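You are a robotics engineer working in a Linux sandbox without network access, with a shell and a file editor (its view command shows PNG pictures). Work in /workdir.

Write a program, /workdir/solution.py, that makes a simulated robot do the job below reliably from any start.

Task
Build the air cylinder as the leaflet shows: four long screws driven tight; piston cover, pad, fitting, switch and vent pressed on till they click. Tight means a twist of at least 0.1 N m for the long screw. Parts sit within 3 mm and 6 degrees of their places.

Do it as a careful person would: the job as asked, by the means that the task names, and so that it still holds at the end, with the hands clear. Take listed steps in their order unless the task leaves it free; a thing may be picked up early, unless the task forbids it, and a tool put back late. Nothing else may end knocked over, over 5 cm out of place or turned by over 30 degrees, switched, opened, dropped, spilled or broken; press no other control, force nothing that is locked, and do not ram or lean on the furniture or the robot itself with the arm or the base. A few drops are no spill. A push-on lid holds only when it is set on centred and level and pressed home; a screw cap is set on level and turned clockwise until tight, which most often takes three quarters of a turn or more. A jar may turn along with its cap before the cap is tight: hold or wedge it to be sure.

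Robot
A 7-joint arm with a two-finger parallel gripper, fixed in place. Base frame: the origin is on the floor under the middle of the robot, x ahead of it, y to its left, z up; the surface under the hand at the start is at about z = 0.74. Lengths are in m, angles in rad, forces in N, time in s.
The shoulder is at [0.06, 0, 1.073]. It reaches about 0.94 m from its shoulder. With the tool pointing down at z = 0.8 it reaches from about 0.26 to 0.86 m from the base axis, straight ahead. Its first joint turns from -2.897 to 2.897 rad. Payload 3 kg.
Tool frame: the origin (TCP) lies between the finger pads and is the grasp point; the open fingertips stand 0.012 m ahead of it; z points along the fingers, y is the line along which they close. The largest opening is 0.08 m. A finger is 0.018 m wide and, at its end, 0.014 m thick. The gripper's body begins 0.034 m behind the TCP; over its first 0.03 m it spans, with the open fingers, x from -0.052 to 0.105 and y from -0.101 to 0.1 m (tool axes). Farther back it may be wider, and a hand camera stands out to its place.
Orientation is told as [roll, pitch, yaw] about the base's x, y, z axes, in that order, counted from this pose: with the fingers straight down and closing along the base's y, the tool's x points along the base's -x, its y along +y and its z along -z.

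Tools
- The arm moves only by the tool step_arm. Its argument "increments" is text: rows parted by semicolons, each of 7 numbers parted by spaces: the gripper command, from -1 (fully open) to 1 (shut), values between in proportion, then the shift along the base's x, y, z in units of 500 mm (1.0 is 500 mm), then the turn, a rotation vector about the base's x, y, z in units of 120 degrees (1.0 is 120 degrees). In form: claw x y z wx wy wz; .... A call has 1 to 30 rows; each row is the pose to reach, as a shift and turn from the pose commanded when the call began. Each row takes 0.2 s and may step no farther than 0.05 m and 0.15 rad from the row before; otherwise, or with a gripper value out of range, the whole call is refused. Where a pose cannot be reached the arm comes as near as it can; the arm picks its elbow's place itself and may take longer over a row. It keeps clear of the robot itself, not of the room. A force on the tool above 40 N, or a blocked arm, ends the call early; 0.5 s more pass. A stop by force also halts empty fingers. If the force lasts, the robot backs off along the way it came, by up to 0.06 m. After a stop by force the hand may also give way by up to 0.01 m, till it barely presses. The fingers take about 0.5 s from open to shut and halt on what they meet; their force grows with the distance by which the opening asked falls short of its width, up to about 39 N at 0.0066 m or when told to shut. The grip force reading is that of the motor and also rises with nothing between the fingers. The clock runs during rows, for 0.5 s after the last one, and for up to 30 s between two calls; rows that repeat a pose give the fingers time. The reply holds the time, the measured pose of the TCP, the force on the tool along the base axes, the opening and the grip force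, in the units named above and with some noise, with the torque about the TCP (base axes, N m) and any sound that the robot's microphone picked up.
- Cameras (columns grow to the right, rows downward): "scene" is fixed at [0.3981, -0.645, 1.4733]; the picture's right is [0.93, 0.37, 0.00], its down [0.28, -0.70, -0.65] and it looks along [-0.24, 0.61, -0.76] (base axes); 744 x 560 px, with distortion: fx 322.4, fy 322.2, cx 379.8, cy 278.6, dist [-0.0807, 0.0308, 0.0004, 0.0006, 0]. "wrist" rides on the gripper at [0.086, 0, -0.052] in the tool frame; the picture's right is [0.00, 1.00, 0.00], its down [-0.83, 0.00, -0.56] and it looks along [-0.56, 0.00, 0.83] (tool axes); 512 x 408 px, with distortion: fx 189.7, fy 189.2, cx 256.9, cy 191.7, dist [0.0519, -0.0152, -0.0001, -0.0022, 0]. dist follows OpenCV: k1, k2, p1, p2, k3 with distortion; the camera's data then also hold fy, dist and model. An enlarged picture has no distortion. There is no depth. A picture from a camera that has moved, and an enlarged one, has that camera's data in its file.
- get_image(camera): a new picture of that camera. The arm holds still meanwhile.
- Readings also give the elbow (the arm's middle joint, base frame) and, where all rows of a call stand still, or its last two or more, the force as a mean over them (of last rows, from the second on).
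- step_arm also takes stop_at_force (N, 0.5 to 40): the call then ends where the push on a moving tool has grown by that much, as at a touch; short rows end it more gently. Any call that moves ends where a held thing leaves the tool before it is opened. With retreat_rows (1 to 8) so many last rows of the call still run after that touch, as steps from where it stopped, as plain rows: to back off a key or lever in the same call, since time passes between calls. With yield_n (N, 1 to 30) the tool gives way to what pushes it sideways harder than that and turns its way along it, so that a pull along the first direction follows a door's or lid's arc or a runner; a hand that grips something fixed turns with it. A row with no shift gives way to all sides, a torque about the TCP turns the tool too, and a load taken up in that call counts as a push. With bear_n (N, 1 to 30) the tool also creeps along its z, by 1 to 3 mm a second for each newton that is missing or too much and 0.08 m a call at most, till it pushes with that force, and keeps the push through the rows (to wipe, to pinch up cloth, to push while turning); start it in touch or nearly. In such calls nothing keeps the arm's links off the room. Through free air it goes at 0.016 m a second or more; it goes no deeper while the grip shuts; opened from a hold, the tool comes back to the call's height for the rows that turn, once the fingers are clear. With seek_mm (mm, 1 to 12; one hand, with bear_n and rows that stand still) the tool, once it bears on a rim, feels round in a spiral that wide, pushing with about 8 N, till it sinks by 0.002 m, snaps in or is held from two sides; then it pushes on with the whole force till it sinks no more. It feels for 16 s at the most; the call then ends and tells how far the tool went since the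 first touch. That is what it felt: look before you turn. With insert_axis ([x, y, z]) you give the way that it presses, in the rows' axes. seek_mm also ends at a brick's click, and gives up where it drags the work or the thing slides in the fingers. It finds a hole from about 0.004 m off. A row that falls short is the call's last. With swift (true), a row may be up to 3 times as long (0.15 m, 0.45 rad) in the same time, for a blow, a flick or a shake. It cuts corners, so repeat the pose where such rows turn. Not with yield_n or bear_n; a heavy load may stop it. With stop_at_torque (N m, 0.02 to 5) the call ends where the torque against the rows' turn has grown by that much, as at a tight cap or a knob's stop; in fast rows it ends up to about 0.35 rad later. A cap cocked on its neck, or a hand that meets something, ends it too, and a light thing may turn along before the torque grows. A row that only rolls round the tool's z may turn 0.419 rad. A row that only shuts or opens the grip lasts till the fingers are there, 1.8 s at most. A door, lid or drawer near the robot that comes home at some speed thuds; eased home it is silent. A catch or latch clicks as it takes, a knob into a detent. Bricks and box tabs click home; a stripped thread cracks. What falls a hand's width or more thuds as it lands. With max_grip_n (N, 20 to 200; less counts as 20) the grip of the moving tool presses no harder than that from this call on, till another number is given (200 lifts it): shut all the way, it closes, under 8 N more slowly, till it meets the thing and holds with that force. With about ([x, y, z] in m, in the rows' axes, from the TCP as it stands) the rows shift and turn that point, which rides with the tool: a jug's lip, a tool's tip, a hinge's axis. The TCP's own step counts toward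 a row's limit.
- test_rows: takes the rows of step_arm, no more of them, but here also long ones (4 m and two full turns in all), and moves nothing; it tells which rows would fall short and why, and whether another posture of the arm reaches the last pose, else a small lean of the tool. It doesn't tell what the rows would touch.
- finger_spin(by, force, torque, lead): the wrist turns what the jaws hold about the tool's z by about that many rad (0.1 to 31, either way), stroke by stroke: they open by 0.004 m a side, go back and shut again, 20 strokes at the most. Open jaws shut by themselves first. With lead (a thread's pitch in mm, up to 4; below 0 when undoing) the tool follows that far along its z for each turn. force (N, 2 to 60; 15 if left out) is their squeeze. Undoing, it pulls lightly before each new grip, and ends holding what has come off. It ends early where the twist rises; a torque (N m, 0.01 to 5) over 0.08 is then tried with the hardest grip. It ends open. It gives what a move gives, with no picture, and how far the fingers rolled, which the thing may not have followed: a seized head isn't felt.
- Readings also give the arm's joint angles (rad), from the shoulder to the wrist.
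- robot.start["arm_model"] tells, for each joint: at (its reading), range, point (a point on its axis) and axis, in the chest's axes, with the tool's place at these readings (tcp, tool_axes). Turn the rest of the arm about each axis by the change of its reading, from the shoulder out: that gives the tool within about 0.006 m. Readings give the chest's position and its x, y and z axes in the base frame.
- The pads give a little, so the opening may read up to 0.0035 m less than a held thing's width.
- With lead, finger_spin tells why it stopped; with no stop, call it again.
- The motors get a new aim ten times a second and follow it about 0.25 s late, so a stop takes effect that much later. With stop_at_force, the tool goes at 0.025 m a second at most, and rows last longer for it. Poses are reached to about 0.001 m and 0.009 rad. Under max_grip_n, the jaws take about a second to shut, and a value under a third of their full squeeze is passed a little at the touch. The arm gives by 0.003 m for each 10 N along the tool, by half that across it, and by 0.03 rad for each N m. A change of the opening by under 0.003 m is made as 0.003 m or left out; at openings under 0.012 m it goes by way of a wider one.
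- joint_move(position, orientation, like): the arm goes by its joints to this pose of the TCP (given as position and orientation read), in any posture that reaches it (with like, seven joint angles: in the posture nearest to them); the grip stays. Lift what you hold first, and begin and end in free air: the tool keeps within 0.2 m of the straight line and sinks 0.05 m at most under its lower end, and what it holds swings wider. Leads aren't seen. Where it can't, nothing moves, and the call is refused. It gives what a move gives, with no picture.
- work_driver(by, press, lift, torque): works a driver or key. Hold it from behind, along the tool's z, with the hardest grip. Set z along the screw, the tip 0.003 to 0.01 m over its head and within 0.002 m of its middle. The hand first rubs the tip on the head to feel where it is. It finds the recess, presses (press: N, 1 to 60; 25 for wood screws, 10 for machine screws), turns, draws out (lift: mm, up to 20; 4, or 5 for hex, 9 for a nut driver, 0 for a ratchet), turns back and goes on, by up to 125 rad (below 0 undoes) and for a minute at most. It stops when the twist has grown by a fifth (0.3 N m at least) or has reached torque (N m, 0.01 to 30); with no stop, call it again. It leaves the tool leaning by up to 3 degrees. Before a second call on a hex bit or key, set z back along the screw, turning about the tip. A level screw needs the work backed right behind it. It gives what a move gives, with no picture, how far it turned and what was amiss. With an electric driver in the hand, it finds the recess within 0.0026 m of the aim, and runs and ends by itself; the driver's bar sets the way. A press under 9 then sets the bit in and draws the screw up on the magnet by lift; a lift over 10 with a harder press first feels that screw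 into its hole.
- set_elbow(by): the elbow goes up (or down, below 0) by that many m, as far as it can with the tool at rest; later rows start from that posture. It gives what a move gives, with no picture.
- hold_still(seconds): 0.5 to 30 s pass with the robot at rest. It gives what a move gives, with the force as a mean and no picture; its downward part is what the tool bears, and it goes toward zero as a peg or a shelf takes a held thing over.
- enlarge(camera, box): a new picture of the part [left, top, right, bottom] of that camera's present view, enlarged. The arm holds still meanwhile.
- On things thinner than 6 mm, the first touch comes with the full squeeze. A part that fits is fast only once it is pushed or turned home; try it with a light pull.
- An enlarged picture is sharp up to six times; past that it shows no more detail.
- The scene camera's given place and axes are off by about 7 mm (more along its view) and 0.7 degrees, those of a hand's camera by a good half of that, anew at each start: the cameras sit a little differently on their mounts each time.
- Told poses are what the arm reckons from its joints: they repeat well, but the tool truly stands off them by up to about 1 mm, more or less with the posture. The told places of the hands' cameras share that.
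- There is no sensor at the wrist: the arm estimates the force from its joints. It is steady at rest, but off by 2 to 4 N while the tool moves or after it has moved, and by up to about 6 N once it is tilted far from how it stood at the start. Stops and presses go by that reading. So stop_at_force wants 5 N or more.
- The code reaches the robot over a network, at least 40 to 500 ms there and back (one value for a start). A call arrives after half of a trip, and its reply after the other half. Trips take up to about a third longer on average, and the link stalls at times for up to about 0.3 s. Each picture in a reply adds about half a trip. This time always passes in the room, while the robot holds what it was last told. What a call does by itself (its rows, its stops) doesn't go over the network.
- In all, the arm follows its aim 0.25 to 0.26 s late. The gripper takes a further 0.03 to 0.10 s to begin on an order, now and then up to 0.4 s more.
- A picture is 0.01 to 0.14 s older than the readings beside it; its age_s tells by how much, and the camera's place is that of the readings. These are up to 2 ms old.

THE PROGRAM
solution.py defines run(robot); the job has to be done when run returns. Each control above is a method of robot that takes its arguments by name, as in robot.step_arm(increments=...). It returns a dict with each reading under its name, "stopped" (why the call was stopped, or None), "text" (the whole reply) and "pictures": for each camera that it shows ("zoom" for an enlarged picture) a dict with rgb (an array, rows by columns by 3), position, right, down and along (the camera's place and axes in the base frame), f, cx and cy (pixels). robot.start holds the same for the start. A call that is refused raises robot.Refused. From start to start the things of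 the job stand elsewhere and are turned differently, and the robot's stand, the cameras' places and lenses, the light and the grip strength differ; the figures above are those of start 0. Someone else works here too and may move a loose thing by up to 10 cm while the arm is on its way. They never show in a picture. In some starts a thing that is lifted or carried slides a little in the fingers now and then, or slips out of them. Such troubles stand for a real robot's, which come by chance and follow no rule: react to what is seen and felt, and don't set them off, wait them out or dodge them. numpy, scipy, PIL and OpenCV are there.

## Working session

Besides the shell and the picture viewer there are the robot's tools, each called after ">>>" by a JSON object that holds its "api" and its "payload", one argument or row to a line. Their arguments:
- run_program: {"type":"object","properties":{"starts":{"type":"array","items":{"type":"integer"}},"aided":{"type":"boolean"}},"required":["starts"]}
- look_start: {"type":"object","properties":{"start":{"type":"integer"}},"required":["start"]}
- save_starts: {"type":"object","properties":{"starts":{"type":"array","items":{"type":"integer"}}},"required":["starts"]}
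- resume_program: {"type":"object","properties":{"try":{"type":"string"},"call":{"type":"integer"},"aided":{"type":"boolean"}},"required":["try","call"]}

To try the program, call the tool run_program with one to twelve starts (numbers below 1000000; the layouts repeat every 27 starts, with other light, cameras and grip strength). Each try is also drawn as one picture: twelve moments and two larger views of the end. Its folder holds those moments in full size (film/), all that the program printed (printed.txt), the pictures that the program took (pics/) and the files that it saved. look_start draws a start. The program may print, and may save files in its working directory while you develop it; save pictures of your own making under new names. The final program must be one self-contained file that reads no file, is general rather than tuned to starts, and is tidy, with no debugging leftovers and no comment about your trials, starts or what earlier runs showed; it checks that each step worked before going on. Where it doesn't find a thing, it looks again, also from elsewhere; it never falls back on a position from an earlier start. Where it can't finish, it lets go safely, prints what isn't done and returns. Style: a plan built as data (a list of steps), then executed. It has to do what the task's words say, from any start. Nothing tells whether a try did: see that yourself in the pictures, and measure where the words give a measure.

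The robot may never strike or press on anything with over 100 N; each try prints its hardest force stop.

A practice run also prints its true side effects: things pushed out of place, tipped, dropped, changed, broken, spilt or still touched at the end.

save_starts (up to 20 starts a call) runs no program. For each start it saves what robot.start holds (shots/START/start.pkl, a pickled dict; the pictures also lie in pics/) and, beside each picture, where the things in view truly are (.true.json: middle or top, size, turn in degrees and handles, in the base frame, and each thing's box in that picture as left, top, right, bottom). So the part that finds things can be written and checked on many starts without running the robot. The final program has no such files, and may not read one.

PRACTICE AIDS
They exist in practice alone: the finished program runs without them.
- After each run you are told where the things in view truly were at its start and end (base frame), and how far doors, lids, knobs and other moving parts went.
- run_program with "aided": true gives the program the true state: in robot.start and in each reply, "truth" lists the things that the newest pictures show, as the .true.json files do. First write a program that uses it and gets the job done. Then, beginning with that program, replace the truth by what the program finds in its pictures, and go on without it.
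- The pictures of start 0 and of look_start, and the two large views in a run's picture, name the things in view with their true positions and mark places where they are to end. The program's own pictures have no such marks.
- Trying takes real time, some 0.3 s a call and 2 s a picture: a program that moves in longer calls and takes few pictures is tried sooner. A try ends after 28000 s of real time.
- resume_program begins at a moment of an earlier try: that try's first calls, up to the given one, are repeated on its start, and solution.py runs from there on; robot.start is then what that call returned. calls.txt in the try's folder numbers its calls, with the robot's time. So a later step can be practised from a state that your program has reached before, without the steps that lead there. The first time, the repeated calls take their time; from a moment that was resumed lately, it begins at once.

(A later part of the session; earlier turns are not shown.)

```bash
cd /workdir; ls dev/src; cat dev/mk.sh; cat dev/final.sh; cat dev/run.py; diff -r dev/src dev/src_bak9; ls dev/x*.py
```

```text
10_basics.py
20_shapes.py
30_models.py
40_sight.py
45_finding.py
50_arm.py
60_room.py
70_survey.py
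80_grasp.py
85_untangle.py
90_skills.py
95_plan.py
#!/bin/sh
# usage: dev/mk.sh '{"resume":..., "until":..}'
cd /workdir; echo "${1:-{\}}" > dev/cfg.json; cat dev/src/*.py dev/h.py > solution.py; python3 -c "import ast;ast.parse(open('solution.py').read())"; cat dev/cfg.json
#!/bin/sh
cd /workdir; cat dev/src/*.py dev/run.py | grep -v '^ *NOTE(' > solution.py; python3 -c "import ast;ast.parse(open('solution.py').read())"; grep -c NOTE solution.py; wc solution.py


def run(robot):
    job, steps = Job(robot), list(PLAN)
    try:
        while steps:
            job.do(steps[0])
            steps.pop(0)
    except DeadEnd as trouble:
        print(f"Stopped: {trouble}. Not done: {'; '.join(map(str, steps))}.")
    job.finish()
    if not steps:
        print("The air cylinder is built.")
diff -r dev/src/50_arm.py dev/src_bak9/50_arm.py
124,127d123
<     def glide(self, joints):
<         """Goes by rows, and so slowly, along the way that the joints would take to a posture."""
<         return self.move(*[self.chain.forward(q)[0] for q in np.linspace(self.joints, joints, 6)[1:]])
< 
135c131
<             self.glide(joints)
---
>             self.move(*[self.chain.forward(q)[0] for q in np.linspace(self.joints, joints, 6)[1:]])
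diff -r dev/src/60_room.py dev/src_bak9/60_room.py
128c128
<     def travel(self, goal, joints, gently=False):
---
>     def travel(self, goal, joints):
137,138d136
<                 if gently:
<                     self.require(arm.glide(leg))
diff -r dev/src/85_untangle.py dev/src_bak9/85_untangle.py
41,49d40
<     def leaning_stance(self, load, opening):
<         """A stance with a long load leaning on the bench at a free spot, to lie flat once it is let go. Or None."""
<         slants = [pose(rot=tool_axes(yaw * DEG, tilt * DEG)) for yaw, tilt in product(range(0, 360, 30), (-55, 55))]
<         skins, points = [apply(tool, load.skin) for tool in slants], obstacles(self.things)
<         tools = [shifted(tool, -flat(skin.mean(0)) - UP * skin[:, 2].min()) for tool, skin in zip(slants, skins)]
<         stances = (self.planner.best_stance([shifted(tool, spot) for tool in tools], opening, points, SET_FALL)
<                    for spot in self.free_spots([]) if self.surveyor.inside([spot])[0] > 0.1)
<         return next(filter(None, stances), None)
< 
diff -r dev/src/90_skills.py dev/src_bak9/90_skills.py
142c142
<         """Carries the load slowly, as it may near the bench's edge, sets it down by feel and looks where it lies."""
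---
>         """Sets the load down by feel, and looks where it has come to lie."""
144c144
<         self.pilot.travel(shifted(tool, UP * (0.025 + self.rack_depth())), stance.joints, gently=True)
---
>         self.pilot.travel(shifted(tool, UP * (0.025 + self.rack_depth())), stance.joints)
diff -r dev/src/95_plan.py dev/src_bak9/95_plan.py
302,303c302
<         """Searches for a thing that has gone astray, or puts a held part back where it was taken.
<         A screw is laid flat instead, as it would miss its rack if it has tipped in the fingers."""
---
>         """Searches for a thing that has gone astray, or puts a held part back where it was taken."""
311,314c310
<             if self.pilot.load.kind is SCREW:
<                 self.surveyor.fallen.add(SCREW)
<                 self.hand.lay_down(self.untangler.leaning_stance(self.pilot.load, 25 * MM) or self.hand.taken.pick)
<             elif self.pilot.load.kind is not DRIVER or self.hand.taken.thing.tumbled:
---
>             if self.pilot.load.kind is not DRIVER or self.hand.taken.thing.tumbled:
dev/x1.py
dev/x2.py
dev/x278.py
dev/x3.py
dev/x4.py
dev/x5.py
dev/x6.py
dev/xdrv.py
dev/xroll.py
```

```bash
cd /workdir; cat dev/h.py; cat dev/xdrv.py; cat dev/src/95_plan.py; ls runs/050_start279 | head -50
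```

```text
# ---------------------------------------------------------------- DEV HARNESS
import pickle, os, json, time, traceback
CFG = json.load(open('/workdir/dev/cfg.json'))
KINDS = {k.name: k for k in list(globals().values()) if isinstance(k, Kind)}
TIMES = {}; LOG = []; PICS = [0]; CLOCK = [0.0]; CALLS = [0]
def fmt(v):
    if isinstance(v, str) or v is None: return str(v)
    a = np.asarray(v, float)
    return '%.2f' % a if a.ndim == 0 else '[' + ' '.join('%.2f' % x for x in a.ravel()) + ']'
def log(s):
    with open('log.txt', 'a') as f: f.write('%6.1f %s\n' % (CLOCK[0], s))
def NOTE(*a, view=None, things=(), quiet=False, **k):
    tag = ''
    if view is not None:
        PICS[0] += 1; tag = ' #%d' % PICS[0]
        pickle.dump(dict(rgb=view.rgb, f=view.f, c=view.centre + 0.5, camera=view.camera, tool=view.tool, hand=view.hand.kind.shape.solids[0].centre, bench=view.bench,
                         opening=JOB[0].arm.opening, things=[(t.kind.name, t.pose) for t in things], all=[(t.kind.name, t.pose) for t in JOB[0].pilot.things], tag=' '.join(map(str, a))), open('v%03d.pkl' % PICS[0], 'wb'))
    log(' '.join(map(str, a)) + ' ' + ' '.join(f'{n}={fmt(v)}' for n, v in k.items()) + tag)
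JOB = [None]
class Tap:
    def __init__(s, robot, start): s.robot, s.start, s.Refused, s.last = robot, start, robot.Refused, robot.start
    def __getattr__(s, n):
        f = getattr(s.robot, n)
        def call(**k):
            t0 = time.time()
            try: r = f(**k); TIMES[n] = np.add(TIMES.get(n, 0), [1, time.time() - t0])
            except s.Refused as e:
                log(f'   REFUSED {n}: {e}'); raise
            CLOCK[0] = r.get('clock', CLOCK[0]); CALLS[0] += 1
            if 'position' in r: s.last = r
            extra = [x for x in r if x not in ('clock', 'position', 'orientation', 'ft_force', 'moment', 'gripper_width', 'grip_force', 'joint angles', 'elbow', 'chest position', 'chest axes', 'stopped', 'text', 'pictures', 'truth', 'mean force') and not x.startswith(('joints allow', 'stopped in', 'stops so far'))]
            if r.get('stopped') or (extra and n != 'enlarge'): log(f'   {n}: stopped={str(r.get("stopped"))[:60]} F={fmt(r.get("ft_force", 0))} ' + ' '.join(f'{x}={r[x]}' for x in extra))
            with open('replies.txt', 'a') as g: g.write(f'--- {CALLS[0]} {n} ' + ' '.join(f'{a}={b}' for a, b in k.items() if a != 'increments') + '\n' + r.get('text', '') + '\n')
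            return r
        return call
def pack(t): return (t.kind.name, t.pose)
def save_state(job, name, index):
    sv, cam = job.surveyor, job.surveyor.camera
    start = dict(job.arm.robot.start); load = None
    if job.pilot.load:
        k = job.hand.taken; g = k.grasp
        load = dict(load=pack(job.pilot.load), thing=pack(k.thing), grip=k.thing.kind.grips.index(g.grip), g=(g.tool, g.hold, g.cost), pick=vars(k.pick), place=vars(k.place))
    pickle.dump(dict(start=start, index=index, calls=CALLS[0], things=[pack(t) for t in sv.things], built=[sv.things.index(t) for t in sv.built], load=load, home=job.racked_driver.pose if job.racked_driver else None, fallen=[k.name for k in sv.fallen], outline=sv.outline,
                     told_mount=cam.told_mount, error=cam.error, bench=cam.bench, offset=job.arm.offset, claw=job.arm.claw), open(f'state{index:02d}.pkl', 'wb'))
    log(f'== STATE {index} call {CALLS[0]} real {time.time() - T0:.0f}: {name}')
def load_state(robot, path):
    d = pickle.load(open(path, 'rb')); job = Job(Tap(robot, d['start'])); sv, cam = job.surveyor, job.surveyor.camera
    un = lambda a: Thing(KINDS[a[0]], a[1])
    sv.things.extend(un(a) for a in d['things']); sv.built.extend(sv.things[i] for i in d['built']); sv.fixture = sv.built[0]
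    cam.told_mount, cam.error, cam.bench, job.arm.offset, job.arm.claw = d['told_mount'], d['error'], d['bench'], d['offset'], d['claw']
    job.racked_driver = Thing(DRIVER, d['home']) if d.get('home') is not None and all(t.tumbled for t in sv.loose(DRIVER)) else sv.loose(DRIVER)[0]
    sv.fallen.update(KINDS[k] for k in d.get('fallen', []))
    sv.outline = d['outline'] if 'outline' in d else apply(sv.fixture.pose, [[-.6,-.19,0],[.6,-.19,0],[.6,.41,0],[-.6,.41,0]])[:, :2].astype(np.float32)
    if d.get('load'):
        L = d['load']; job.pilot.load = un(L['load']); th = un(L['thing'])
        job.hand.taken = Transfer(th, Grasp(th.kind.grips[L['grip']], *L['g']), Stance(**L['pick']), Stance(**L['place'])); job.pilot.grip = job.hand.taken.grasp.grip
    CALLS[0] = d['calls']
    if 'position' in robot.start: job.arm.read(robot.start)
    else: job.arm.read(job.arm.robot.hold_still(seconds=0.5))
    return job, d['index']
T0 = time.time()
def run(robot):
    try:
        if CFG.get('resume'):
            job, first = load_state(robot, CFG['resume']); first = CFG.get('first', first)
        else:
            job, first = Job(Tap(robot, robot.start)), 0
        JOB[0] = job
        if CFG.get('exec'): exec(open(CFG['exec']).read(), {**globals(), 'job': job})
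        last = min(len(PLAN), CFG.get('until', 99))
        for index, step in list(enumerate(PLAN))[first:last]:
            if index: save_state(job, step, index)
            job.do(step)
            if not index: log('found: ' + ', '.join(t.kind.name for t in job.surveyor.things))
        save_state(job, 'end', max(first, last))
        job.finish()
    except Exception:
        log(traceback.format_exc()); print('EXC', traceback.format_exc()[-300:])
    print('real %.0f s' % (time.time() - T0), {k: v.round().tolist() for k, v in TIMES.items()}, 'cpu %.0f' % time.process_time())
d, = job.surveyor.loose(DRIVER)
tr = job.fetch(DRIVER, job.rack_seat())
pts = obstacles(job.things); best = None
for spot in job.untangler.free_spots(job.things):
    for a in np.arange(0, 360, 30) * DEG:
        u = turn(UP * a)[:, 0]; line = np.array([spot + u * s for s in np.linspace(-0.12, 0.12, 9)])
        room = min(cKDTree(pts[:, :2]).query(line[:, :2])[0].min(), job.surveyor.inside(line).min() - 0.02)
        tip = line[0] + UP * 0.004
        P = pose(tip, turn(np.cross(UP, u) * 25 * DEG)) @ pose(-UP * BIT_TIP * MM)
        if best is None or room > best[0]:
            st = job.planner.place(job.pilot.grip, job.pilot.load.pose, Seat([P @ s for s in spins_of(12)], 0.004), pts)
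            if st: best = room, st, spot
log('room %s spot %s' % (best[0], best[2])); st = best[1]
job.pilot.travel(shifted(st.tool, UP * 0.03), st.joints); job.hand.lower(st.tool)
job.arm.fingers(WIDE_OPEN); job.pilot.load = None
job.arm.move(shifted(job.arm.tool, UP * 0.1))
job.recover(Lost(DRIVER))
job.do(ReturnDriver())


# ---------------------------------------------------------------- the steps

class Survey:
    def __str__(self):
        return "find the fixture, the parts and the driver"

    def run(self, job):
        job.surveyor.survey()
        job.racked_driver, = job.surveyor.loose(DRIVER)


class ClearWays:
    def __str__(self):
        return "move aside the parts that would be hard to get at"

    def run(self, job):
        """Goes through the plan in thought, and makes room where a part could not be taken in its turn."""
        used, added = [], []
        for step in PLAN:
            if isinstance(step, Put):
                seat = step.seat(job)
                transfer = job.clear_way(step.kind, seat, used, added)
                used += [transfer.thing] if transfer else job.parts(step.kind, seat, used)[:1]
                added.append(Thing(step.kind, seat.poses[0]))


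def is_seated(seen, thing):
    return bool(seen) and length(seen.centre - thing.centre) < 3 * MM and angle_between(seen.pose[:3, 2], UP) < 4 * DEG


@dataclass
class Put:
    """Sets a part in its seat. Lengths are in mm, in the fixture's frame."""
    kind: Kind
    height: float               # of the seat
    mouth: float                # the height of the rim or pin that guides the part
    most_fall: float            # how far it may slide down by itself
    astride: float = 0          # the opening at which the fingertips bear on its top
    at: tuple = (0, 0)
    firm: bool = False          # the mouth bears being felt for
    most_short: float = 4       # how far short of the aim it may be stopped and yet be in

    def __str__(self):
        return f"put the {self.kind.name} in its place"

    def seat(self, job):
        seated = job.frame() @ pose(np.r_[self.at, self.height] * MM)
        return Seat([seated @ likeness for likeness in self.kind.likenesses()], self.most_fall * MM,
                    job.frame()[2, 3] + self.mouth * MM, tuple(job.surveyor.built), self.firm, self.most_short * MM)

    def run(self, job):
        if job.unchecked:
            job.hand.stand_back(job.surveyor.built[-1])
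        else:
            job.surveyor.built.append(self.put(job, self.seat(job)))
            job.unchecked = True
        trouble = self.check(job, *job.surveyor.built[::-1])
        job.unchecked = False
        if trouble:
            job.surveyor.built.pop()
            raise trouble

    def put(self, job, seat):
        transfer = job.fetch(self.kind, seat)
        job.arm.sounds = ""
        try:
            return job.hand.set_down(seat, transfer.place)
        except Lost:
            if length(flat(job.arm.tool[:3, 3] - seat.poses[0][:3, 3])) > 0.05:
                raise
            return job.hand.let_go(transfer.place.opening, Thing(self.kind, seat.poses[0]))

    def check(self, job, thing, *work):
        """Sees or feels whether the part has gone all the way down, and pushes on one that hangs.
        Returns what is amiss with it, if anything."""
        hand, reach = job.hand, (self.mouth + 15 - self.height) * MM
        for pushes_left in (3, 2, 1, 0):
            seen = hand.locate(thing, work, 12 * MM)
            if is_seated(seen, thing):
                thing.pose = nudged(thing.pose, np.r_[np.zeros(5), wrap(seen.yaw - thing.yaw)])
                return None
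            hanging = hand.locate(thing, work, reach)
            if not pushes_left:
                break
            lean = flat(hanging.pose[:3, 2]) if hanging else turn(UP * pushes_left * 60 * DEG)[:, 0]
            slack = max(0.0, (hanging or thing).centre[2] - thing.centre[2] - 10 * MM)
            stance = job.clear_top(thing, self.astride * MM, slack, lean)
            height = hand.touch(stance, reach)
            hand.withdraw()
            if abs(height) < 3 * MM and not stance.fall:
                return None
            if height < 0:
                job.things.remove(thing)
                return Lost(thing.kind)
            hand.stand_back(thing)
        thing.pose = hanging.pose if hanging else shifted(thing.pose, UP * height)
        return Trouble(f"the {thing.kind.name} is stuck above its seat")


@dataclass
class Press:
    """Presses the part that was put last."""
    kind: Kind
    astride: float = 0

    def __str__(self):
        return f"press the {self.kind.name} on till it clicks"

    def run(self, job):
        job.hand.touch(job.clear_top(job.surveyor.built[-1], self.astride * MM), 3 * MM)
        clicked = job.hand.press(35)
        job.hand.withdraw()
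        if not clicked:
            raise Trouble(f"the {self.kind.name} did not click")


@dataclass
class Drive:
    """Drives a long screw, with the electric driver."""
    at: tuple

    def __str__(self):
        return "drive a long screw tight"

    def run(self, job):
        standing, driven = (job.frame() @ pose(np.r_[self.at, height] * MM) for height in (SCREW_SET, SCREW_DRIVEN))
        screw = min((thing for thing in job.surveyor.built if thing.kind is SCREW),
                    key=lambda thing: length(thing.pose[:3, 3] - standing[:3, 3]))
        head = screw.skin[:, 2].max()
        over = at_height(standing, head + (4 - BIT_TIP) * MM)
        seat = Seat([over @ spin for spin in spins_of(12)], 0.0, head, tuple(job.surveyor.built))
        job.hold_driver(seat)
        tool = job.hand.bring(seat).tool
        job.hand.line_up(tool)
        job.hand.lower(tool)
        tip = job.hand.drive()
        NOTE("driven", tip=None if tip is None else apply(inverse(driven), tip) / MM)
        job.pilot.require_load()
        if tip is None or tip[2] > Thing(SCREW, driven).skin[:, 2].max() - MM:
            raise Trouble("the screw is not driven home")
        screw.pose = driven


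class ReturnDriver:
    def __str__(self):
        return "put the electric driver back in its rack"

    def run(self, job):
        job.hold_driver(job.rack_seat())
        job.rack_driver(job.rack_seat())


BLOCK_TOP, BOSS_TOP, PISTON_TOP, BARREL_TOP, CAP_TOP, ROD_SHOULDER, ROD_TIP = 34, 44, 74, 137.4, 155.6, 178, 191.3
SCREW_SET, SCREW_DRIVEN = 32.5, 26.5

PLAN = [
    Survey(),
    ClearWays(),
    Put(GASKET, 34, BOSS_TOP, most_fall=8, astride=42),
    Put(FITTING, 24.3, BLOCK_TOP, most_fall=8, at=PORT, firm=True),
    Press(FITTING),
    Put(SWITCH, 20.7, BLOCK_TOP, most_fall=10, at=POCKET, firm=True),
    Press(SWITCH),
    Put(ROD, 35.8, BOSS_TOP, most_fall=4),
    Put(SEAL, 49, ROD_SHOULDER, most_fall=125, astride=25),
    Put(MAGNET, 57, ROD_SHOULDER, most_fall=117, astride=25),
    Put(SEAL, 65, ROD_SHOULDER, most_fall=109, astride=25),
    Put(COVER, 74, ROD_SHOULDER, most_fall=100, astride=21),
    Press(COVER, astride=21),
    Put(SPRING, 82, ROD_SHOULDER, most_fall=90, astride=21),
    Put(BUMPER, 122.5, ROD_SHOULDER, most_fall=52, astride=21),
    Put(BARREL, 37.4, PISTON_TOP, most_fall=28, astride=34),
    Put(CAP, 137.6, BARREL_TOP, most_fall=4, astride=34),
    *[Put(SCREW, SCREW_SET, CAP_TOP, most_fall=30, at=at) for at in BOLTS],
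    *[Drive(at) for at in BOLTS],
    ReturnDriver(),
    Put(BUSH, 139.6, ROD_SHOULDER, most_fall=13, astride=21),
    Put(WIPER, 160.8, ROD_SHOULDER, most_fall=14, astride=21),
    Put(PAD, 178.3, ROD_TIP, most_fall=6.5, firm=True, most_short=6.5),
    Press(PAD),
    Put(VENT, 144.6, CAP_TOP, most_fall=8, at=VENT_HOLE, firm=True),
    Press(VENT),
]


# ---------------------------------------------------------------- the job

class Job:
    VEERS = np.array([0, 0, 50, -50, 0, 100, -100, 25, -25, 0, 75, -75, 150, -150]) * DEG    # each try's side

    def __init__(self, robot):
        self.arm, self.things = Arm(robot), []
        self.pilot = Pilot(self.arm, self.things)
        self.surveyor = Surveyor(self.pilot, Camera(self.arm))
        self.planner = Planner(self.arm.chain, self.things)
        self.untangler = Untangler(self.surveyor, self.planner)
        self.hand = Hand(self.surveyor, self.planner)
        self.racked_driver = None   # the driver as it stood before it was first taken
        self.unchecked = False      # the part that was put last has yet to be checked

    def frame(self):
        """The fixture's frame; once the front cap is on, turned as that is."""
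        built = self.surveyor.built
        host = next((thing for thing in built if thing.kind is CAP), built[0])
        return pose(built[0].pose[:3, 3], host.pose[:3, :3])

    def parts(self, kind, seat, used=()):
        """The parts to choose from for a seat: one that is stuck there, or else all of the kind."""
        parts = [thing for thing in self.surveyor.loose(kind) if thing not in used]
        return [thing for thing in parts if length(flat(thing.centre - seat.poses[0][:3, 3])) < 15 * MM] or parts

    def shift(self, way):
        """Moves a thing out of the way."""
        NOTE(type(way).__name__, way.thing.kind.name, cost=way.pick.cost, opening=way.pick.opening / MM, tilt=np.arctan2(way.pick.tool[2, 0], -way.pick.tool[2, 2]) / DEG)
        if isinstance(way, Drag):
            self.hand.drag(way)
        else:
            self.hand.take(way)
            self.hand.lay_down(way.place)

    def find(self, kind):
        """Makes sure that a loose thing of a kind is known. If none is to be seen, looks under the
        front cap, and then for one that has fallen over or lies on top of something."""
        surveyor = self.surveyor
        if not surveyor.loose(kind) and surveyor.search_bench([kind]):
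            for cap in surveyor.loose(CAP):
                spot, way = cap.centre, self.untangler.way_out(cap, self.things)
                if way:
                    self.shift(way)
                    surveyor.search_near([kind], spot)
        if not surveyor.loose(kind):
            surveyor.fallen.add(kind)
            if surveyor.search_bench([kind]):
                raise DeadEnd(f"the {kind.name} is not to be seen")

    def clear_way(self, kind, seat, used=(), added=()):
        """Moves things aside till a part of a kind can be brought to a seat with room to spare, in a scene
        that lacks the used things and has the added ones. Returns the transfer for that, or None."""
        for moves_left in range(6, -1, -1):
            scene = [thing for thing in self.things if thing not in used] + list(added)
            parts = self.parts(kind, seat, used)
            transfer = self.planner.best_transfer(parts, seat, scene)
            remedies = (self.untangler.remedy(part, seat, scene) for part in parts)
            remedy = moves_left and not transfer and next(filter(None, remedies), None)
            if not remedy:
                NOTE("rehearsed", kind.name, cost=(transfer.pick.cost, transfer.place.cost) if transfer else "NONE")
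                break
            NOTE("making room for", kind.name)
            self.shift(remedy)
        return transfer

    def clear_top(self, thing, opening, slack=0.0, lean=(0, 0)):
        """Moves parts aside till the fingertips can get at a thing's top. Returns the stance for that."""
        for moves_left in (3, 2, 1, 0):
            stance = self.planner.pushing(thing, opening, self.things, slack, lean)
            if stance:
                return stance
            remedy = moves_left and self.untangler.push_remedy(thing, opening, slack, lean)
            if not remedy:
                break
            self.shift(remedy)
        raise Trouble(f"the fingers cannot get at the top of the {thing.kind.name}")

    def fetch(self, kind, seat):
        """Takes a thing of a kind in a way that suits a seat. Returns the transfer."""
        self.find(kind)
        transfer = (self.clear_way(kind, seat)
                    or self.planner.best_transfer(self.parts(kind, seat), seat, self.things, CLEARANCES))
        if not transfer:
            for part in self.parts(kind, seat)[:1]:
                self.surveyor.revisit(part)
            raise Trouble(f"the hand cannot get at the {kind.name}")
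        NOTE("plan", kind.name, cost=(transfer.pick.cost, transfer.place.cost), fall=transfer.place.fall / MM, tilt=[np.arctan2(T[2, 0], -T[2, 2]) / DEG for T in (transfer.pick.tool, transfer.place.tool)])
        self.hand.take(transfer)
        return transfer

    def rack_seat(self, turns=1):
        """The driver's place in its rack: turned as it was, or in any of a number of ways."""
        rack = next(thing for thing in self.things if thing.kind is DRIVER_RACK)
        return Seat([levelled(self.racked_driver) @ spin for spin in spins_of(turns)], 0.03, rack.skin[:, 2].max())

    def rack_driver(self, seat):
        driver = self.hand.set_down(seat)
        self.hand.look_after(driver, 2 * MM)
        if driver not in self.things or length(driver.pose[:3, 3] - seat.poses[0][:3, 3]) > 10 * MM:
            raise Trouble("the driver is not in its rack")

    def hold_driver(self, seat):
        """Takes the driver from behind, unless it is in the hand. If it lies, it is first stood in its rack."""
        if not self.pilot.load:
            self.find(DRIVER)
            if self.surveyor.loose(DRIVER)[0].tumbled:
                rack = self.rack_seat(12)
                transfer = self.fetch(DRIVER, rack)
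                stood = shifted(transfer.place.tool, -UP * transfer.place.fall) @ transfer.grasp.hold
                self.rack_driver(replace(rack, poses=[stood]))
            self.fetch(DRIVER, seat)

    def recover(self, trouble):
        """Searches for a thing that has gone astray, or puts a held part back where it was taken.
        A screw is laid flat instead, as it would miss its rack if it has tipped in the fingers."""
        if isinstance(trouble, Lost):
            self.arm.aim_fingers(WIDE_OPEN)
            self.surveyor.fallen.add(trouble.kind)
            self.surveyor.search_near([trouble.kind], self.arm.tool[:3, 3])
        elif self.pilot.load:
            self.arm.fingers(self.pilot.grip.closed * MM)
            self.pilot.require_load()
            if self.pilot.load.kind is SCREW:
                self.surveyor.fallen.add(SCREW)
                self.hand.lay_down(self.untangler.leaning_stance(self.pilot.load, 25 * MM) or self.hand.taken.pick)
            elif self.pilot.load.kind is not DRIVER or self.hand.taken.thing.tumbled:
                self.hand.lay_down(self.hand.taken.pick)

    def do(self, step):
        """Carries out a step, and tries again from another side where it goes wrong."""
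        last_trouble = None
        for veer in self.VEERS:
            self.planner.veer = veer
            try:
                self.recover(last_trouble)
                return step.run(self)
            except (Trouble, self.arm.robot.Refused) as trouble:
                print(f"While trying to {step}: {trouble}.")
                NOTE("TROUBLE", trouble)
                last_trouble = trouble
        raise DeadEnd(f"could not {step}")

    def finish(self):
        """Leaves the hand empty and well above the bench."""
        if self.pilot.load:
            with suppress(Trouble):
                self.hand.lay_down(self.hand.taken.pick)
        if self.pilot.load:
            self.hand.lower(at_height(self.arm.tool, BENCH_Z))
            self.arm.fingers(WIDE_OPEN)
            self.pilot.load = None
        self.arm.move(self.pilot.raised(self.arm.tool, 0.28), speed=0.1)
calls.txt
film
film.png
log.txt
pics
printed.txt
replies.txt
solution.py
state01.pkl
state02.pkl
state03.pkl
state04.pkl
state05.pkl
state06.pkl
state07.pkl
state08.pkl
state09.pkl
state10.pkl
state11.pkl
state12.pkl
state13.pkl
state14.pkl
state15.pkl
state16.pkl
state17.pkl
state18.pkl
state19.pkl
state20.pkl
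state21.pkl
state22.pkl
state23.pkl
state24.pkl
state25.pkl
state26.pkl
state27.pkl
state28.pkl
state29.pkl
state30.pkl
state31.pkl
state32.pkl
v001.pkl
v002.pkl
v003.pkl
v004.pkl
v005.pkl
v006.pkl
v007.pkl
v008.pkl
v009.pkl
v010.pkl
```

```bash
cd /workdir; cat dev/src/90_skills.py; cat dev/src/60_room.py
```

```text
# ---------------------------------------------------------------- handling the parts

# The spread of a held thing's pose along and about the tool's axes.
STEADY = [1.2 * MM, 0.6 * MM, 1.2 * MM, 0.01, 0.02, 0.01]
TURNED = [1.5 * MM, 0.6 * MM, 1.5 * MM, 0.01, 0.07, 0.01]
SLID = [6 * MM, 0.6 * MM, 6 * MM, 0.02, 0.12, 0.02]
SLID_STRAIGHT = [2 * MM, 0.6 * MM, 6 * MM, 0.01, 0.01, 0.01]
# What may have become of a hold since it was last seen: how much speaks against that, how far the thing has tipped
# about the line of the fingers, and the spread from there. A screw tips along the line of sight, where it doesn't show.
CHANGES = [(0.02, 0.0, STEADY), (0.04, 0.0, TURNED), (0.07, 0.0, SLID), (0.09, 0.2, SLID), (0.09, -0.2, SLID)]
SCREW_CHANGES = [(0.02, 0.0, STEADY), (0.07, 0.0, SLID_STRAIGHT)]
# How many mm beside the aim a part is set on one try after another: across and along the line of the fingers.
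DITHER = [(0, 0), (0, 0), (2.2, 0), (-2.2, 0), (0, 1.5), (0, -1.5), (4.5, 0), (-4.5, 0)]


def measure_hold(load, grasp, view, work):
    """A held thing as a view shows it, still as it was gripped or else changed: (share of edges borne out, thing)."""
    between, fits = view.tool @ pose(UP * 3 * MM), []
    changes = [(load.pose, *change) for change in (SCREW_CHANGES if load.kind is SCREW else CHANGES)]
    for hold, doubt, tip, spread in [(grasp.hold, 0.0, 0.0, STEADY), *changes]:
        start = Thing(load.kind, nudged(view.tool @ hold, np.r_[0, 0, 0, tip * between[:3, 1]], between[:3, 3]))
        held, support = measure(start, [view], [*spread, grasp.grip.squash], work, between)
        fits.append((support - doubt, held))
    NOTE("  holds", fits=[fit[0] for fit in fits])
    return max(fits, key=itemgetter(0))


class Hand:
    """Takes things, carries them and sets them down, by what the camera shows and the arm feels."""

    def __init__(self, surveyor, planner):
        self.surveyor, self.planner = surveyor, planner
        self.pilot, self.camera = surveyor.pilot, surveyor.camera
        self.arm, self.things = self.pilot.arm, surveyor.things
        self.taken = None           # the transfer by which the load was taken

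    def look(self, points, margin):
        view = self.camera.look(points, margin)
        self.arm.tool = view.tool
        return view

    def lower(self, goal, speed=0.025, force=8):
        """Goes to a pose unless it meets something. Returns by how much it stays above it."""
        self.arm.move(goal, speed=speed, stop_at_force=force)
        return self.arm.tool[2, 3] - goal[2, 3]

    def sink(self, goal):
        """Lowers the load; a rim that it meets may steer it aside. Returns by how much it stays above the goal."""
        short, before = self.lower(goal), 1.0
        while 1.5 * MM < short < before - 0.7 * MM:
            short, before = self.lower(shifted(self.arm.tool, -UP * short), 0.015, 12), short
        return short

    def withdraw(self, least=0.06):
        """Rises till the fingers are above what stands near them."""
        tool = self.arm.tool
        top = around(obstacles(self.things), tool[:3, 3], 0.03)[:, 2].max(initial=0)
        goals = [shifted(tool, UP * 0.02), shifted(tool, UP * max(least, top + 0.035 - tool[2, 3]))]
        if not self.arm.move(*goals, speed=[0.05, 0.15]):
            self.arm.move(goals[-1], speed=0.05)

    def updated(self, way, planned):
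        """The pose planned for taking or dragging a thing, now that it has been seen anew. It has to be clear still."""
        thing, pick = way.thing, way.pick
        change = np.r_[thing.centre - planned.centre, UP * wrap(thing.yaw - planned.yaw)]
        tool = nudged(pick.tool, change, planned.centre)
        if (thing not in self.things or length(change[:3]) > 10 * MM or abs(change[5]) > 10 * DEG
                or abs(thing.pose[2, 2] - planned.pose[2, 2]) > 0.1
                or lift_needed(tool, pick.opening, obstacles(self.things, thing), 0.0) > 3 * MM):
            raise Trouble(f"things about the {thing.kind.name} are not where they were")
        return tool

    def approach(self, way):
        """Comes to just above a thing, with a look at its surroundings and a close one at itself.
        Returns the pose to go down to."""
        thing, pick, pilot, surveyor = way.thing, way.pick, self.pilot, self.surveyor
        planned = copy(thing)
        tall = [other.skin for other in surveyor.loose(*LOOSE)
                if other.centre[2] > BENCH_Z + 15 * MM and other.distance(thing.centre) < 0.2]
        self.arm.aim_fingers(pick.opening)
        pilot.travel(pilot.raised(shifted(pick.tool, UP * HEADROOM), Pilot.CRUISE), pick.joints)
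        above = self.look(np.vstack([thing.skin, *tall]), 0.08)
        surveyor.review(above)
        pilot.travel(shifted(self.updated(way, planned), UP * 0.04), pick.joints)
        surveyor.pinpoint(thing, above, self.look(thing.skin, 10 * MM))
        tool = self.updated(way, planned)
        clear = np.clip(thing.skin[:, 2].max() + 18 * MM - tool[2, 3], 10 * MM, 0.04)
        pilot.travel(shifted(tool, UP * clear), pick.joints)
        return tool

    def take(self, transfer):
        thing, grip, arm, pilot = transfer.thing, transfer.grasp.grip, self.arm, self.pilot
        short = self.lower(self.approach(transfer))
        if short < 2.5 * MM:
            arm.fingers(grip.closed * MM)
        NOTE("grip", thing.kind.name, short=short / MM, opening=arm.opening / MM, width=transfer.grasp.grip.width)
        self.taken, pilot.grip = replace(transfer, pick=replace(transfer.pick, tool=arm.tool)), grip
        if not (pilot.holds() and -5 < arm.opening / MM - grip.width < 3):
            arm.fingers(transfer.pick.opening)
            self.withdraw()
            self.surveyor.fallen.add(thing.kind)
            self.surveyor.revisit(thing)
            raise Trouble(f"the fingers did not close on the {thing.kind.name} as they should")
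        self.things.remove(thing)
        pilot.load = Thing(thing.kind, transfer.grasp.hold)
        lifted = shifted(arm.tool, UP * 0.03)
        pilot.require(arm.move(lifted, pilot.raised(lifted, Pilot.CRUISE), speed=[0.06, 0.2]))

    def drag(self, drag):
        """Slides a thing along the bench, and looks where it has come to lie."""
        thing, arm = drag.thing, self.arm
        tool = self.approach(drag)
        push = arm.force[2] + 6
        self.lower(shifted(tool, UP * 4 * MM), force=6)
        self.lower(shifted(tool, -UP * 5 * MM), speed=0.01, force=6)
        for _ in range(4):
            if arm.force[2] < push:
                arm.move(shifted(arm.tool, -UP * MM), speed=0.015)
        start = arm.tool
        NOTE("bearing", force=arm.force)
        arm.move(*[start @ step for step in drag.path], speed=0.035, stop_at_force=20)
        thing.pose = at_height(arm.tool, start[2, 3]) @ inverse(start) @ thing.pose
        NOTE("dragged", thing.kind.name, height=(start[2, 3] - tool[2, 3]) / MM, push=push, force=arm.force, went=(arm.tool[:3, 3] - start[:3, 3]) / MM)
        self.withdraw()
        self.look_after(thing, 6 * MM)

    def look_after(self, thing, doubt):
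        """Looks where a thing has come to rest."""
        self.surveyor.confirm([thing], [self.look(thing.skin, 10 * doubt)], resting_spread(thing.kind, doubt))

    def let_go(self, opening, thing):
        """Opens the fingers and rises. Returns the thing, which is taken to be at its pose."""
        self.arm.fingers(opening)
        self.pilot.load = None
        self.things.append(thing)
        self.withdraw()
        return thing

    def lay_down(self, stance):
        """Carries the load slowly, as it may near the bench's edge, sets it down by feel and looks where it lies."""
        tool = shifted(stance.tool, -UP * min(stance.fall, SET_FALL))
        self.pilot.travel(shifted(tool, UP * (0.025 + self.rack_depth())), stance.joints, gently=True)
        self.sink(tool)
        self.pilot.require_load()
        laid = Thing(self.pilot.load.kind, shifted(stance.tool, -UP * stance.fall) @ self.taken.grasp.hold)
        self.look_after(self.let_go(stance.opening, laid), 4 * MM)

    def rack_depth(self):
        """How far the load reached down into the furniture that it was taken from."""
        thing = self.taken.thing
        racks = [other.skin[:, 2].max() for other in self.things
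                 if other.kind in FURNITURE and other.distance(thing.skin).min() < -3 * MM]
        return max(racks, default=BENCH_Z) - BENCH_Z

    def work_shift(self, view, work, screen):
        """How far a view shows the work from where it is known to be, which is the arm's own error there."""
        return fit_edges([Sighting(view, thing.kind.shape, lambda x, t=thing.pose: shifted(t, x),
                                   in_line([screen] + [other for other in work if other is not thing], thing, view))
                          for thing in work], [MM, MM, MM])[0] if work else np.zeros(3)

    def aim(self, goal, work):
        """Measures the load in the fingers and the work under it, in one picture. Returns the pose
        of the tool that brings the load to its goal."""
        self.pilot.require_load()
        load, grasp = self.pilot.load, self.taken.grasp
        view = self.look(np.vstack([self.pilot.load_skin(self.arm.tool), Thing(load.kind, goal).skin]), 15 * MM)
        support, held = measure_hold(load, grasp, view, work)
        shift = self.work_shift(view, work, held)
        NOTE("aim", support=support, moved=(apply(inverse(view.tool), held.centre) - apply(grasp.hold, load.kind.shape.centre)) / MM, turned=angle_between((view.tool @ grasp.hold)[:3, 2], held.pose[:3, 2]) / DEG, shift=shift / MM, view=view, things=[held] + [Thing(t.kind, shifted(t.pose, shift)) for t in work])
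        if support < 0.16:
            raise Trouble(f"the {load.kind.name} is not to be made out in the fingers")
        load.pose = inverse(view.tool) @ held.pose
        rot = goal[:3, :3] if load.kind.folds else turn_between(held.pose[:3, 2], goal[:3, 2]) @ held.pose[:3, :3]
        return pose(goal[:3, 3] + shift, rot) @ inverse(load.pose)

    def bring(self, seat, place=None):
        """Carries the load to just above the mouth of a seat. Returns the stance for letting go, as aimed."""
        for _ in range(3):
            kind, hold = self.pilot.load.kind, self.pilot.load.pose
            place = place or self.planner.place(self.pilot.grip, hold, seat, obstacles(self.things))
            if not place:
                raise Trouble(f"the {kind.name} cannot be set down as it is held")
            seated = shifted(place.tool, -UP * place.fall)
            goal = Thing(kind, seated @ hold)
            bottom, girth = goal.skin[:, 2].min(), np.linalg.norm((goal.skin - goal.pose[:3, 3])[:, :2], axis=1).max()
            top = around(obstacles(seat.work), goal.pose[:3, 3], girth + 2 * MM)[:, 2].max(initial=seat.mouth)
            high, low = top + 25 * MM - bottom, max(seat.mouth + 8 * MM - bottom, place.fall)
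            self.pilot.travel(shifted(seated, UP * high), place.joints)
            tool = self.aim(goal.pose, seat.work)
            if length(tool[:3, 3] - seated[:3, 3]) < 8 * MM and angle_between(tool[:3, 2], seated[:3, 2]) < 5 * DEG:
                way_down = shifted(tool, UP * (high - 12 * MM)), shifted(tool, UP * low)
                if self.arm.move(*way_down, speed=0.025, stop_at_force=12):
                    return replace(place, tool=shifted(self.aim(goal.pose, seat.work), UP * place.fall))
                self.pilot.require_load()
            place = None
        raise Trouble(f"the {kind.name} does not stay put in the fingers")

    def line_up(self, tool):
        """Moves level till the tool is straight above a pose."""
        apart = inverse(tool) @ at_height(self.arm.tool, tool[2, 3])
        if length(apart[:3, 3]) > 0.3 * MM or length(rotvec_of(apart[:3, :3])) > 0.3 * DEG:
            self.arm.move(at_height(tool, max(self.arm.tool[2, 3] - 3 * MM, tool[2, 3])), speed=0.02)

    def set_down(self, seat, place=None):
        """Sets the load in a seat, far enough for it to be guided the rest of the way. Returns the thing."""
        for across, along in np.array(DITHER) * MM:
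            aimed = self.bring(seat, place)
            line = unit(flat(aimed.tool[:3, 1]))
            tool = shifted(aimed.tool, across * np.cross(line, UP) + along * line)
            self.line_up(tool)
            start = self.arm.tool
            short = self.sink(tool)
            NOTE("lowered", short=short / MM, fall=aimed.fall / MM, force=self.arm.force)
            allowed = np.clip(seat.most_fall - aimed.fall, 1.5 * MM, seat.most_short)
            if seat.firm and short > min(allowed, 2.5 * MM) and self.pilot.holds():
                self.arm.bear_down(8, seek_mm=4)
                short = self.arm.tool[2, 3] - tool[2, 3]
                NOTE("felt", short=short / MM, aside=(self.arm.tool[:3, 3] - tool[:3, 3]) @ turn(UP * (heading(tool[:3, 1]) - np.pi / 2)) / MM, force=self.arm.force)
            self.pilot.require_load()
            if short < allowed:
                return self.let_go(aimed.opening, Thing(self.pilot.load.kind, seat.poses[0]))
            self.arm.move(at_height(self.arm.tool, start[2, 3]), speed=0.05)
            place = None
        raise Trouble(f"the {self.pilot.load.kind.name} does not go in")

    def locate(self, thing, work, reach):
        """Looks for a thing at its pose and up to a height above it, where it may hang cocked.
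        Returns it as seen, or None."""
        view = self.look(np.vstack([thing.skin, thing.skin + UP * reach]), 20 * MM)
        shift, best, most = self.work_shift(view, work, thing), None, 0.15
        for lift in np.arange(0, reach + MM, 4 * MM):
            lean = 0.12 if lift else 0.03
            score, seen = verified(Thing(thing.kind, shifted(thing.pose, shift + UP * lift)), [view],
                                   [0.7 * MM, 0.7 * MM, 1.5 * MM, lean, lean, 0.03], work)
            score *= 1.25 if lift == 0 else 1
            if score > most:
                best, most = Thing(thing.kind, shifted(seen.pose, -shift)), score
        NOTE("locate", thing.kind.name, score=most, off=((best or thing).centre - thing.centre) / MM, lean=angle_between((best or thing).pose[:3, 2], UP) / DEG, yaw=wrap((best or thing).yaw - thing.yaw) / DEG, shift=shift / MM, view=view, things=[Thing(thing.kind, shifted((best or thing).pose, shift))])
        return best

    def stand_back(self, thing):
        """Goes to where the camera sees a thing on the fixture from above and from one side."""
        yaw = self.planner.liked_yaw(thing.centre)
        place = flat(thing.centre) - 0.11 * turn(UP * yaw)[:, 0] + UP * (BENCH_Z + 0.33)
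        self.surveyor.go_to_see(place, thing.centre, yaw)

    def touch(self, stance, above):
        """Lowers the fingertips on a thing that may stand some way above its seat, and pushes it lightly.
        Returns how far above its seat they find it."""
        seated = shifted(stance.tool, -UP * stance.fall)
        self.arm.aim_fingers(stance.opening)
        self.pilot.travel(shifted(seated, UP * (above + 8 * MM)), stance.joints)
        self.lower(stance.tool if stance.fall else shifted(seated, -UP * 9 * MM), force=12)
        NOTE("touch", height=(self.arm.tool[2, 3] - seated[2, 3]) / MM, fall=stance.fall / MM, force=self.arm.force)
        return self.arm.tool[2, 3] - seated[2, 3]

    def press(self, force):
        """Pushes down, a little harder each time, till there is a click. Returns whether there was one."""
        for _ in range(10):
            if "snap" in self.arm.sounds or self.arm.force[2] > force:
                break
            if not self.arm.move(shifted(self.arm.tool, -UP * 3 * MM), speed=0.015):
                break
            NOTE("pressing", z=(self.arm.tool[2, 3] - BENCH_Z) / MM, force=self.arm.force)
        return "snap" in self.arm.sounds

    def drive(self):
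        """Feels for the recess under the driver's tip and bears on it, which runs the driver till
        its clutch clicks. Returns where the tip was then, or None if there was no click."""
        arm, slack = self.arm, self.arm.twist
        arm.sounds = ""
        arm.bear_down(16, seek_mm=4)
        for _ in range(4):
            if "click" not in arm.sounds:
                arm.bear_down(18)
        tip = apply(arm.tool @ self.pilot.load.pose, UP * BIT_TIP * MM)
        self.draw_out(tip, slack)
        return tip if "click" in arm.sounds else None

    def draw_out(self, tip, slack):
        """Lifts the bit out of the recess, after giving way to the twist that would wedge it there."""
        arm = self.arm
        for _ in range(6):
            twist = arm.twist - slack
            NOTE("draw out", twist=twist, force=arm.force, z=arm.tool[2, 3] / MM)
            if abs(twist) > 0.15:
                arm.move(nudged(arm.tool, np.r_[np.zeros(5), np.clip(0.07 * twist, -0.05, 0.05)], tip))
            elif arm.move(shifted(arm.tool, UP * 12 * MM), speed=0.02, stop_at_force=25):
                break
        self.pilot.require(arm.move(shifted(arm.tool, UP * 0.025), speed=0.04))
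# ---------------------------------------------------------------- keeping clear

@lru_cache
def hand_boxes(opening_mm):
    """The hand's boxes in the tool's frame: centres, half sizes, and which of them are fingers."""
    fingers = fingers_shape(opening_mm).solids
    boxes = [*fingers, *PALM.solids, *WRIST.solids]
    return (np.array([box.centre for box in boxes]), np.array([box.half for box in boxes]),
            np.arange(len(boxes)) < len(fingers))


def hand_lowest(tool, opening):
    """The height of the lowest corner of each of the hand's boxes."""
    centres, halves, _ = hand_boxes(round(opening / MM))
    return apply(tool, centres)[:, 2] - halves @ np.abs(tool[2, :3])


def lift_needed(tool, opening, points, margin):
    """How far above a pose the hand has to stop, as it comes straight down, to keep a margin from the
    points (its body keeps 2 mm more) and to clear the bench. Zero if it gets there."""
    centres, halves, is_finger = hand_boxes(round(opening / MM))
    lift = max(0.0, (BENCH_Z + np.where(is_finger, 1, 5) * MM - hand_lowest(tool, opening)).max() - 1e-6)
    halves = halves + margin + 2 * MM * ~is_finger[:, None]
    middles, spans = apply(tool, centres), halves @ np.abs(tool[:3, :3].T)
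    x, y, z = points[points[:, 2] > (middles - spans)[:, 2].min()].T
    box, point = np.nonzero((z > (middles - spans)[:, 2:]) & (np.abs(x - middles[:, :1]) < spans[:, :1])
                            & (np.abs(y - middles[:, 1:2]) < spans[:, 1:2]))
    local = (np.stack([x[point], y[point], z[point]], 1) - middles[box]) @ tool[:3, :3]
    enter, leave = box_crossing(local, -tool[2, :3], halves[box])
    return leave[leave > enter].max(initial=lift)


def tops(points, cell=3 * MM):
    """Of the points that stand one above the other, the highest."""
    points = points[np.argsort(-points[:, 2])]
    return points[np.unique(np.round(points[:, :2] / cell) @ [1, 10000], return_index=True)[1]]


def obstacles(things, *without):
    return tops(np.vstack([np.empty((0, 3))] + [thing.skin for thing in things if thing not in without]))


def arm_room(chain, joints, points):
    """How far the wrist and the forearm stay from the bench and the points."""
    centres, radii = chain.balls(joints)
    room = (centres[:, 2] - radii).min() - BENCH_Z
    gaps = points[points[:, 2] > BENCH_Z + room - 0.05, None] - centres
    gaps[..., 2] = np.minimum(gaps[..., 2], 0)
    return (np.linalg.norm(gaps, axis=-1) - radii).min(initial=room)


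def around(points, place, radius):
    return points[np.linalg.norm(points[:, :2] - place[:2], axis=1) < radius]


class Pilot:
    """Takes the hand, and what it holds, from place to place above the things on the bench."""
    CRUISE = 0.2

    def __init__(self, arm, things):
        self.arm, self.chain, self.things = arm, arm.chain, things
        self.load = None            # the held thing, with its pose in the tool's frame
        self.grip = None            # how that is held

    def load_skin(self, tool):
        return apply(tool, self.load.skin[::5]) if self.load else np.empty((0, 3))

    def height(self, tool):
        """How far above the bench the hand and its load are."""
        return min(hand_lowest(tool, self.arm.opening).min(), self.load_skin(tool)[:, 2].min(initial=9)) - BENCH_Z

    def raised(self, tool, height):
        return shifted(tool, UP * max(0.0, height - self.height(tool)))

    def lifted(self, joints, height, reach=1.0):
        """A posture with the hand raised to a height and drawn in to a reach, if the arm can do that."""
        tool = self.chain.forward(joints)[0]
        out = flat(tool[:3, 3] - self.chain.shoulder)
        higher = self.chain.solve(self.raised(shifted(tool, unit(out) * min(0.0, reach - length(out))), height), joints)
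        return joints if higher is None else higher

    def swing_is_clear(self, start, end, points):
        floor = min(self.CRUISE, *(self.height(self.chain.forward(joints)[0]) for joints in (start, end))) - 0.03
        points = points[points[:, 2] > BENCH_Z + floor - 0.03]
        for joints in np.linspace(start, end, int(np.abs(end - start).max() / 0.04) + 2):
            tool = self.chain.forward(joints)[0]
            load, near = self.load_skin(tool), around(points, tool[:3, 3], 0.3)
            if (self.height(tool) < floor or arm_room(self.chain, joints, points) < 0.02
                    or lift_needed(tool, self.arm.opening, near, 0.015) > 0
                    or (len(load) and len(near) and cKDTree(load).query(near)[0].min() < 0.02)):
                return False
        return True

    def legs(self, start, end):
        """The swing between two postures, cut into legs that keep near a straight line."""
        path = np.array([self.chain.forward(joints)[0][:3, 3] for joints in np.linspace(start, end, 9)])
        if (np.linalg.norm(path - np.linspace(path[0], path[-1], 9), axis=1).max() < 0.15
                and path[:, 2].min() > min(path[0, 2], path[-1, 2]) - 0.035):
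            return [end]
        return self.legs(start, (start + end) / 2) + self.legs((start + end) / 2, end)

    def route(self, joints, points):
        """The lowest clear way to above a posture, direct or else by raised stops nearer to the shoulder:
        the pose to rise to, and the postures to swing through."""
        for shares in ([], [0, 1], [1 / 3, 2 / 3], np.linspace(0, 1, 6)):
            start, end = self.arm.joints, joints
            for height in np.arange(2, 20) * self.CRUISE / 8:
                start, end = self.lifted(start, height), self.lifted(end, height)
                stops = [start, *[self.lifted(start + share * (end - start), height, 0.6) for share in shares], end]
                swings = list(zip(stops, stops[1:]))
                if height >= self.CRUISE and all(self.swing_is_clear(*swing, points) for swing in swings):
                    return self.chain.forward(start)[0], [leg for swing in swings for leg in self.legs(*swing)]
        raise Trouble("there is no clear way for the arm")

    def holds(self):
        return self.arm.opening / MM > 0.3 * self.grip.width + 0.7 * self.grip.closed

    def require_load(self):
        if self.load and not self.holds():
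            kind, self.load = self.load.kind, None
            raise Lost(kind)

    def require(self, arrived):
        self.require_load()
        if not arrived:
            raise Trouble(f"the arm was stopped on its way ({self.arm.stopped})")

    def travel(self, goal, joints, gently=False):
        """Up, across and straight down to a pose; slowly where the hand passes close by something."""
        arm, points = self.arm, obstacles(self.things)
        apart = inverse(goal) @ at_height(arm.tool, goal[2, 3])
        if length(apart[:3, 3]) > 12 * MM or length(rotvec_of(apart[:3, :3])) > 8 * DEG:
            there = self.chain.solve(goal, joints)
            top, legs = self.route(joints if there is None else there, points)
            self.require(top[2, 3] < arm.tool[2, 3] + 3 * MM or arm.move(top))
            for leg in legs:
                if gently:
                    self.require(arm.glide(leg))
                self.require(arm.swing(self.chain.forward(leg)[0], leg))
            if arm.tool[2, 3] < goal[2, 3] + 3 * MM:
                return
        level = max(arm.tool[2, 3], goal[2, 3])
        tight = goal[2, 3] + lift_needed(goal, arm.opening, around(points, goal[:3, 3], 0.2), 10 * MM)
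        self.require(arm.move(at_height(arm.tool, level), at_height(goal, level), at_height(goal, min(tight, level)),
                              goal, speed=[0.1, 0.1, 0.23, 0.05]))
```

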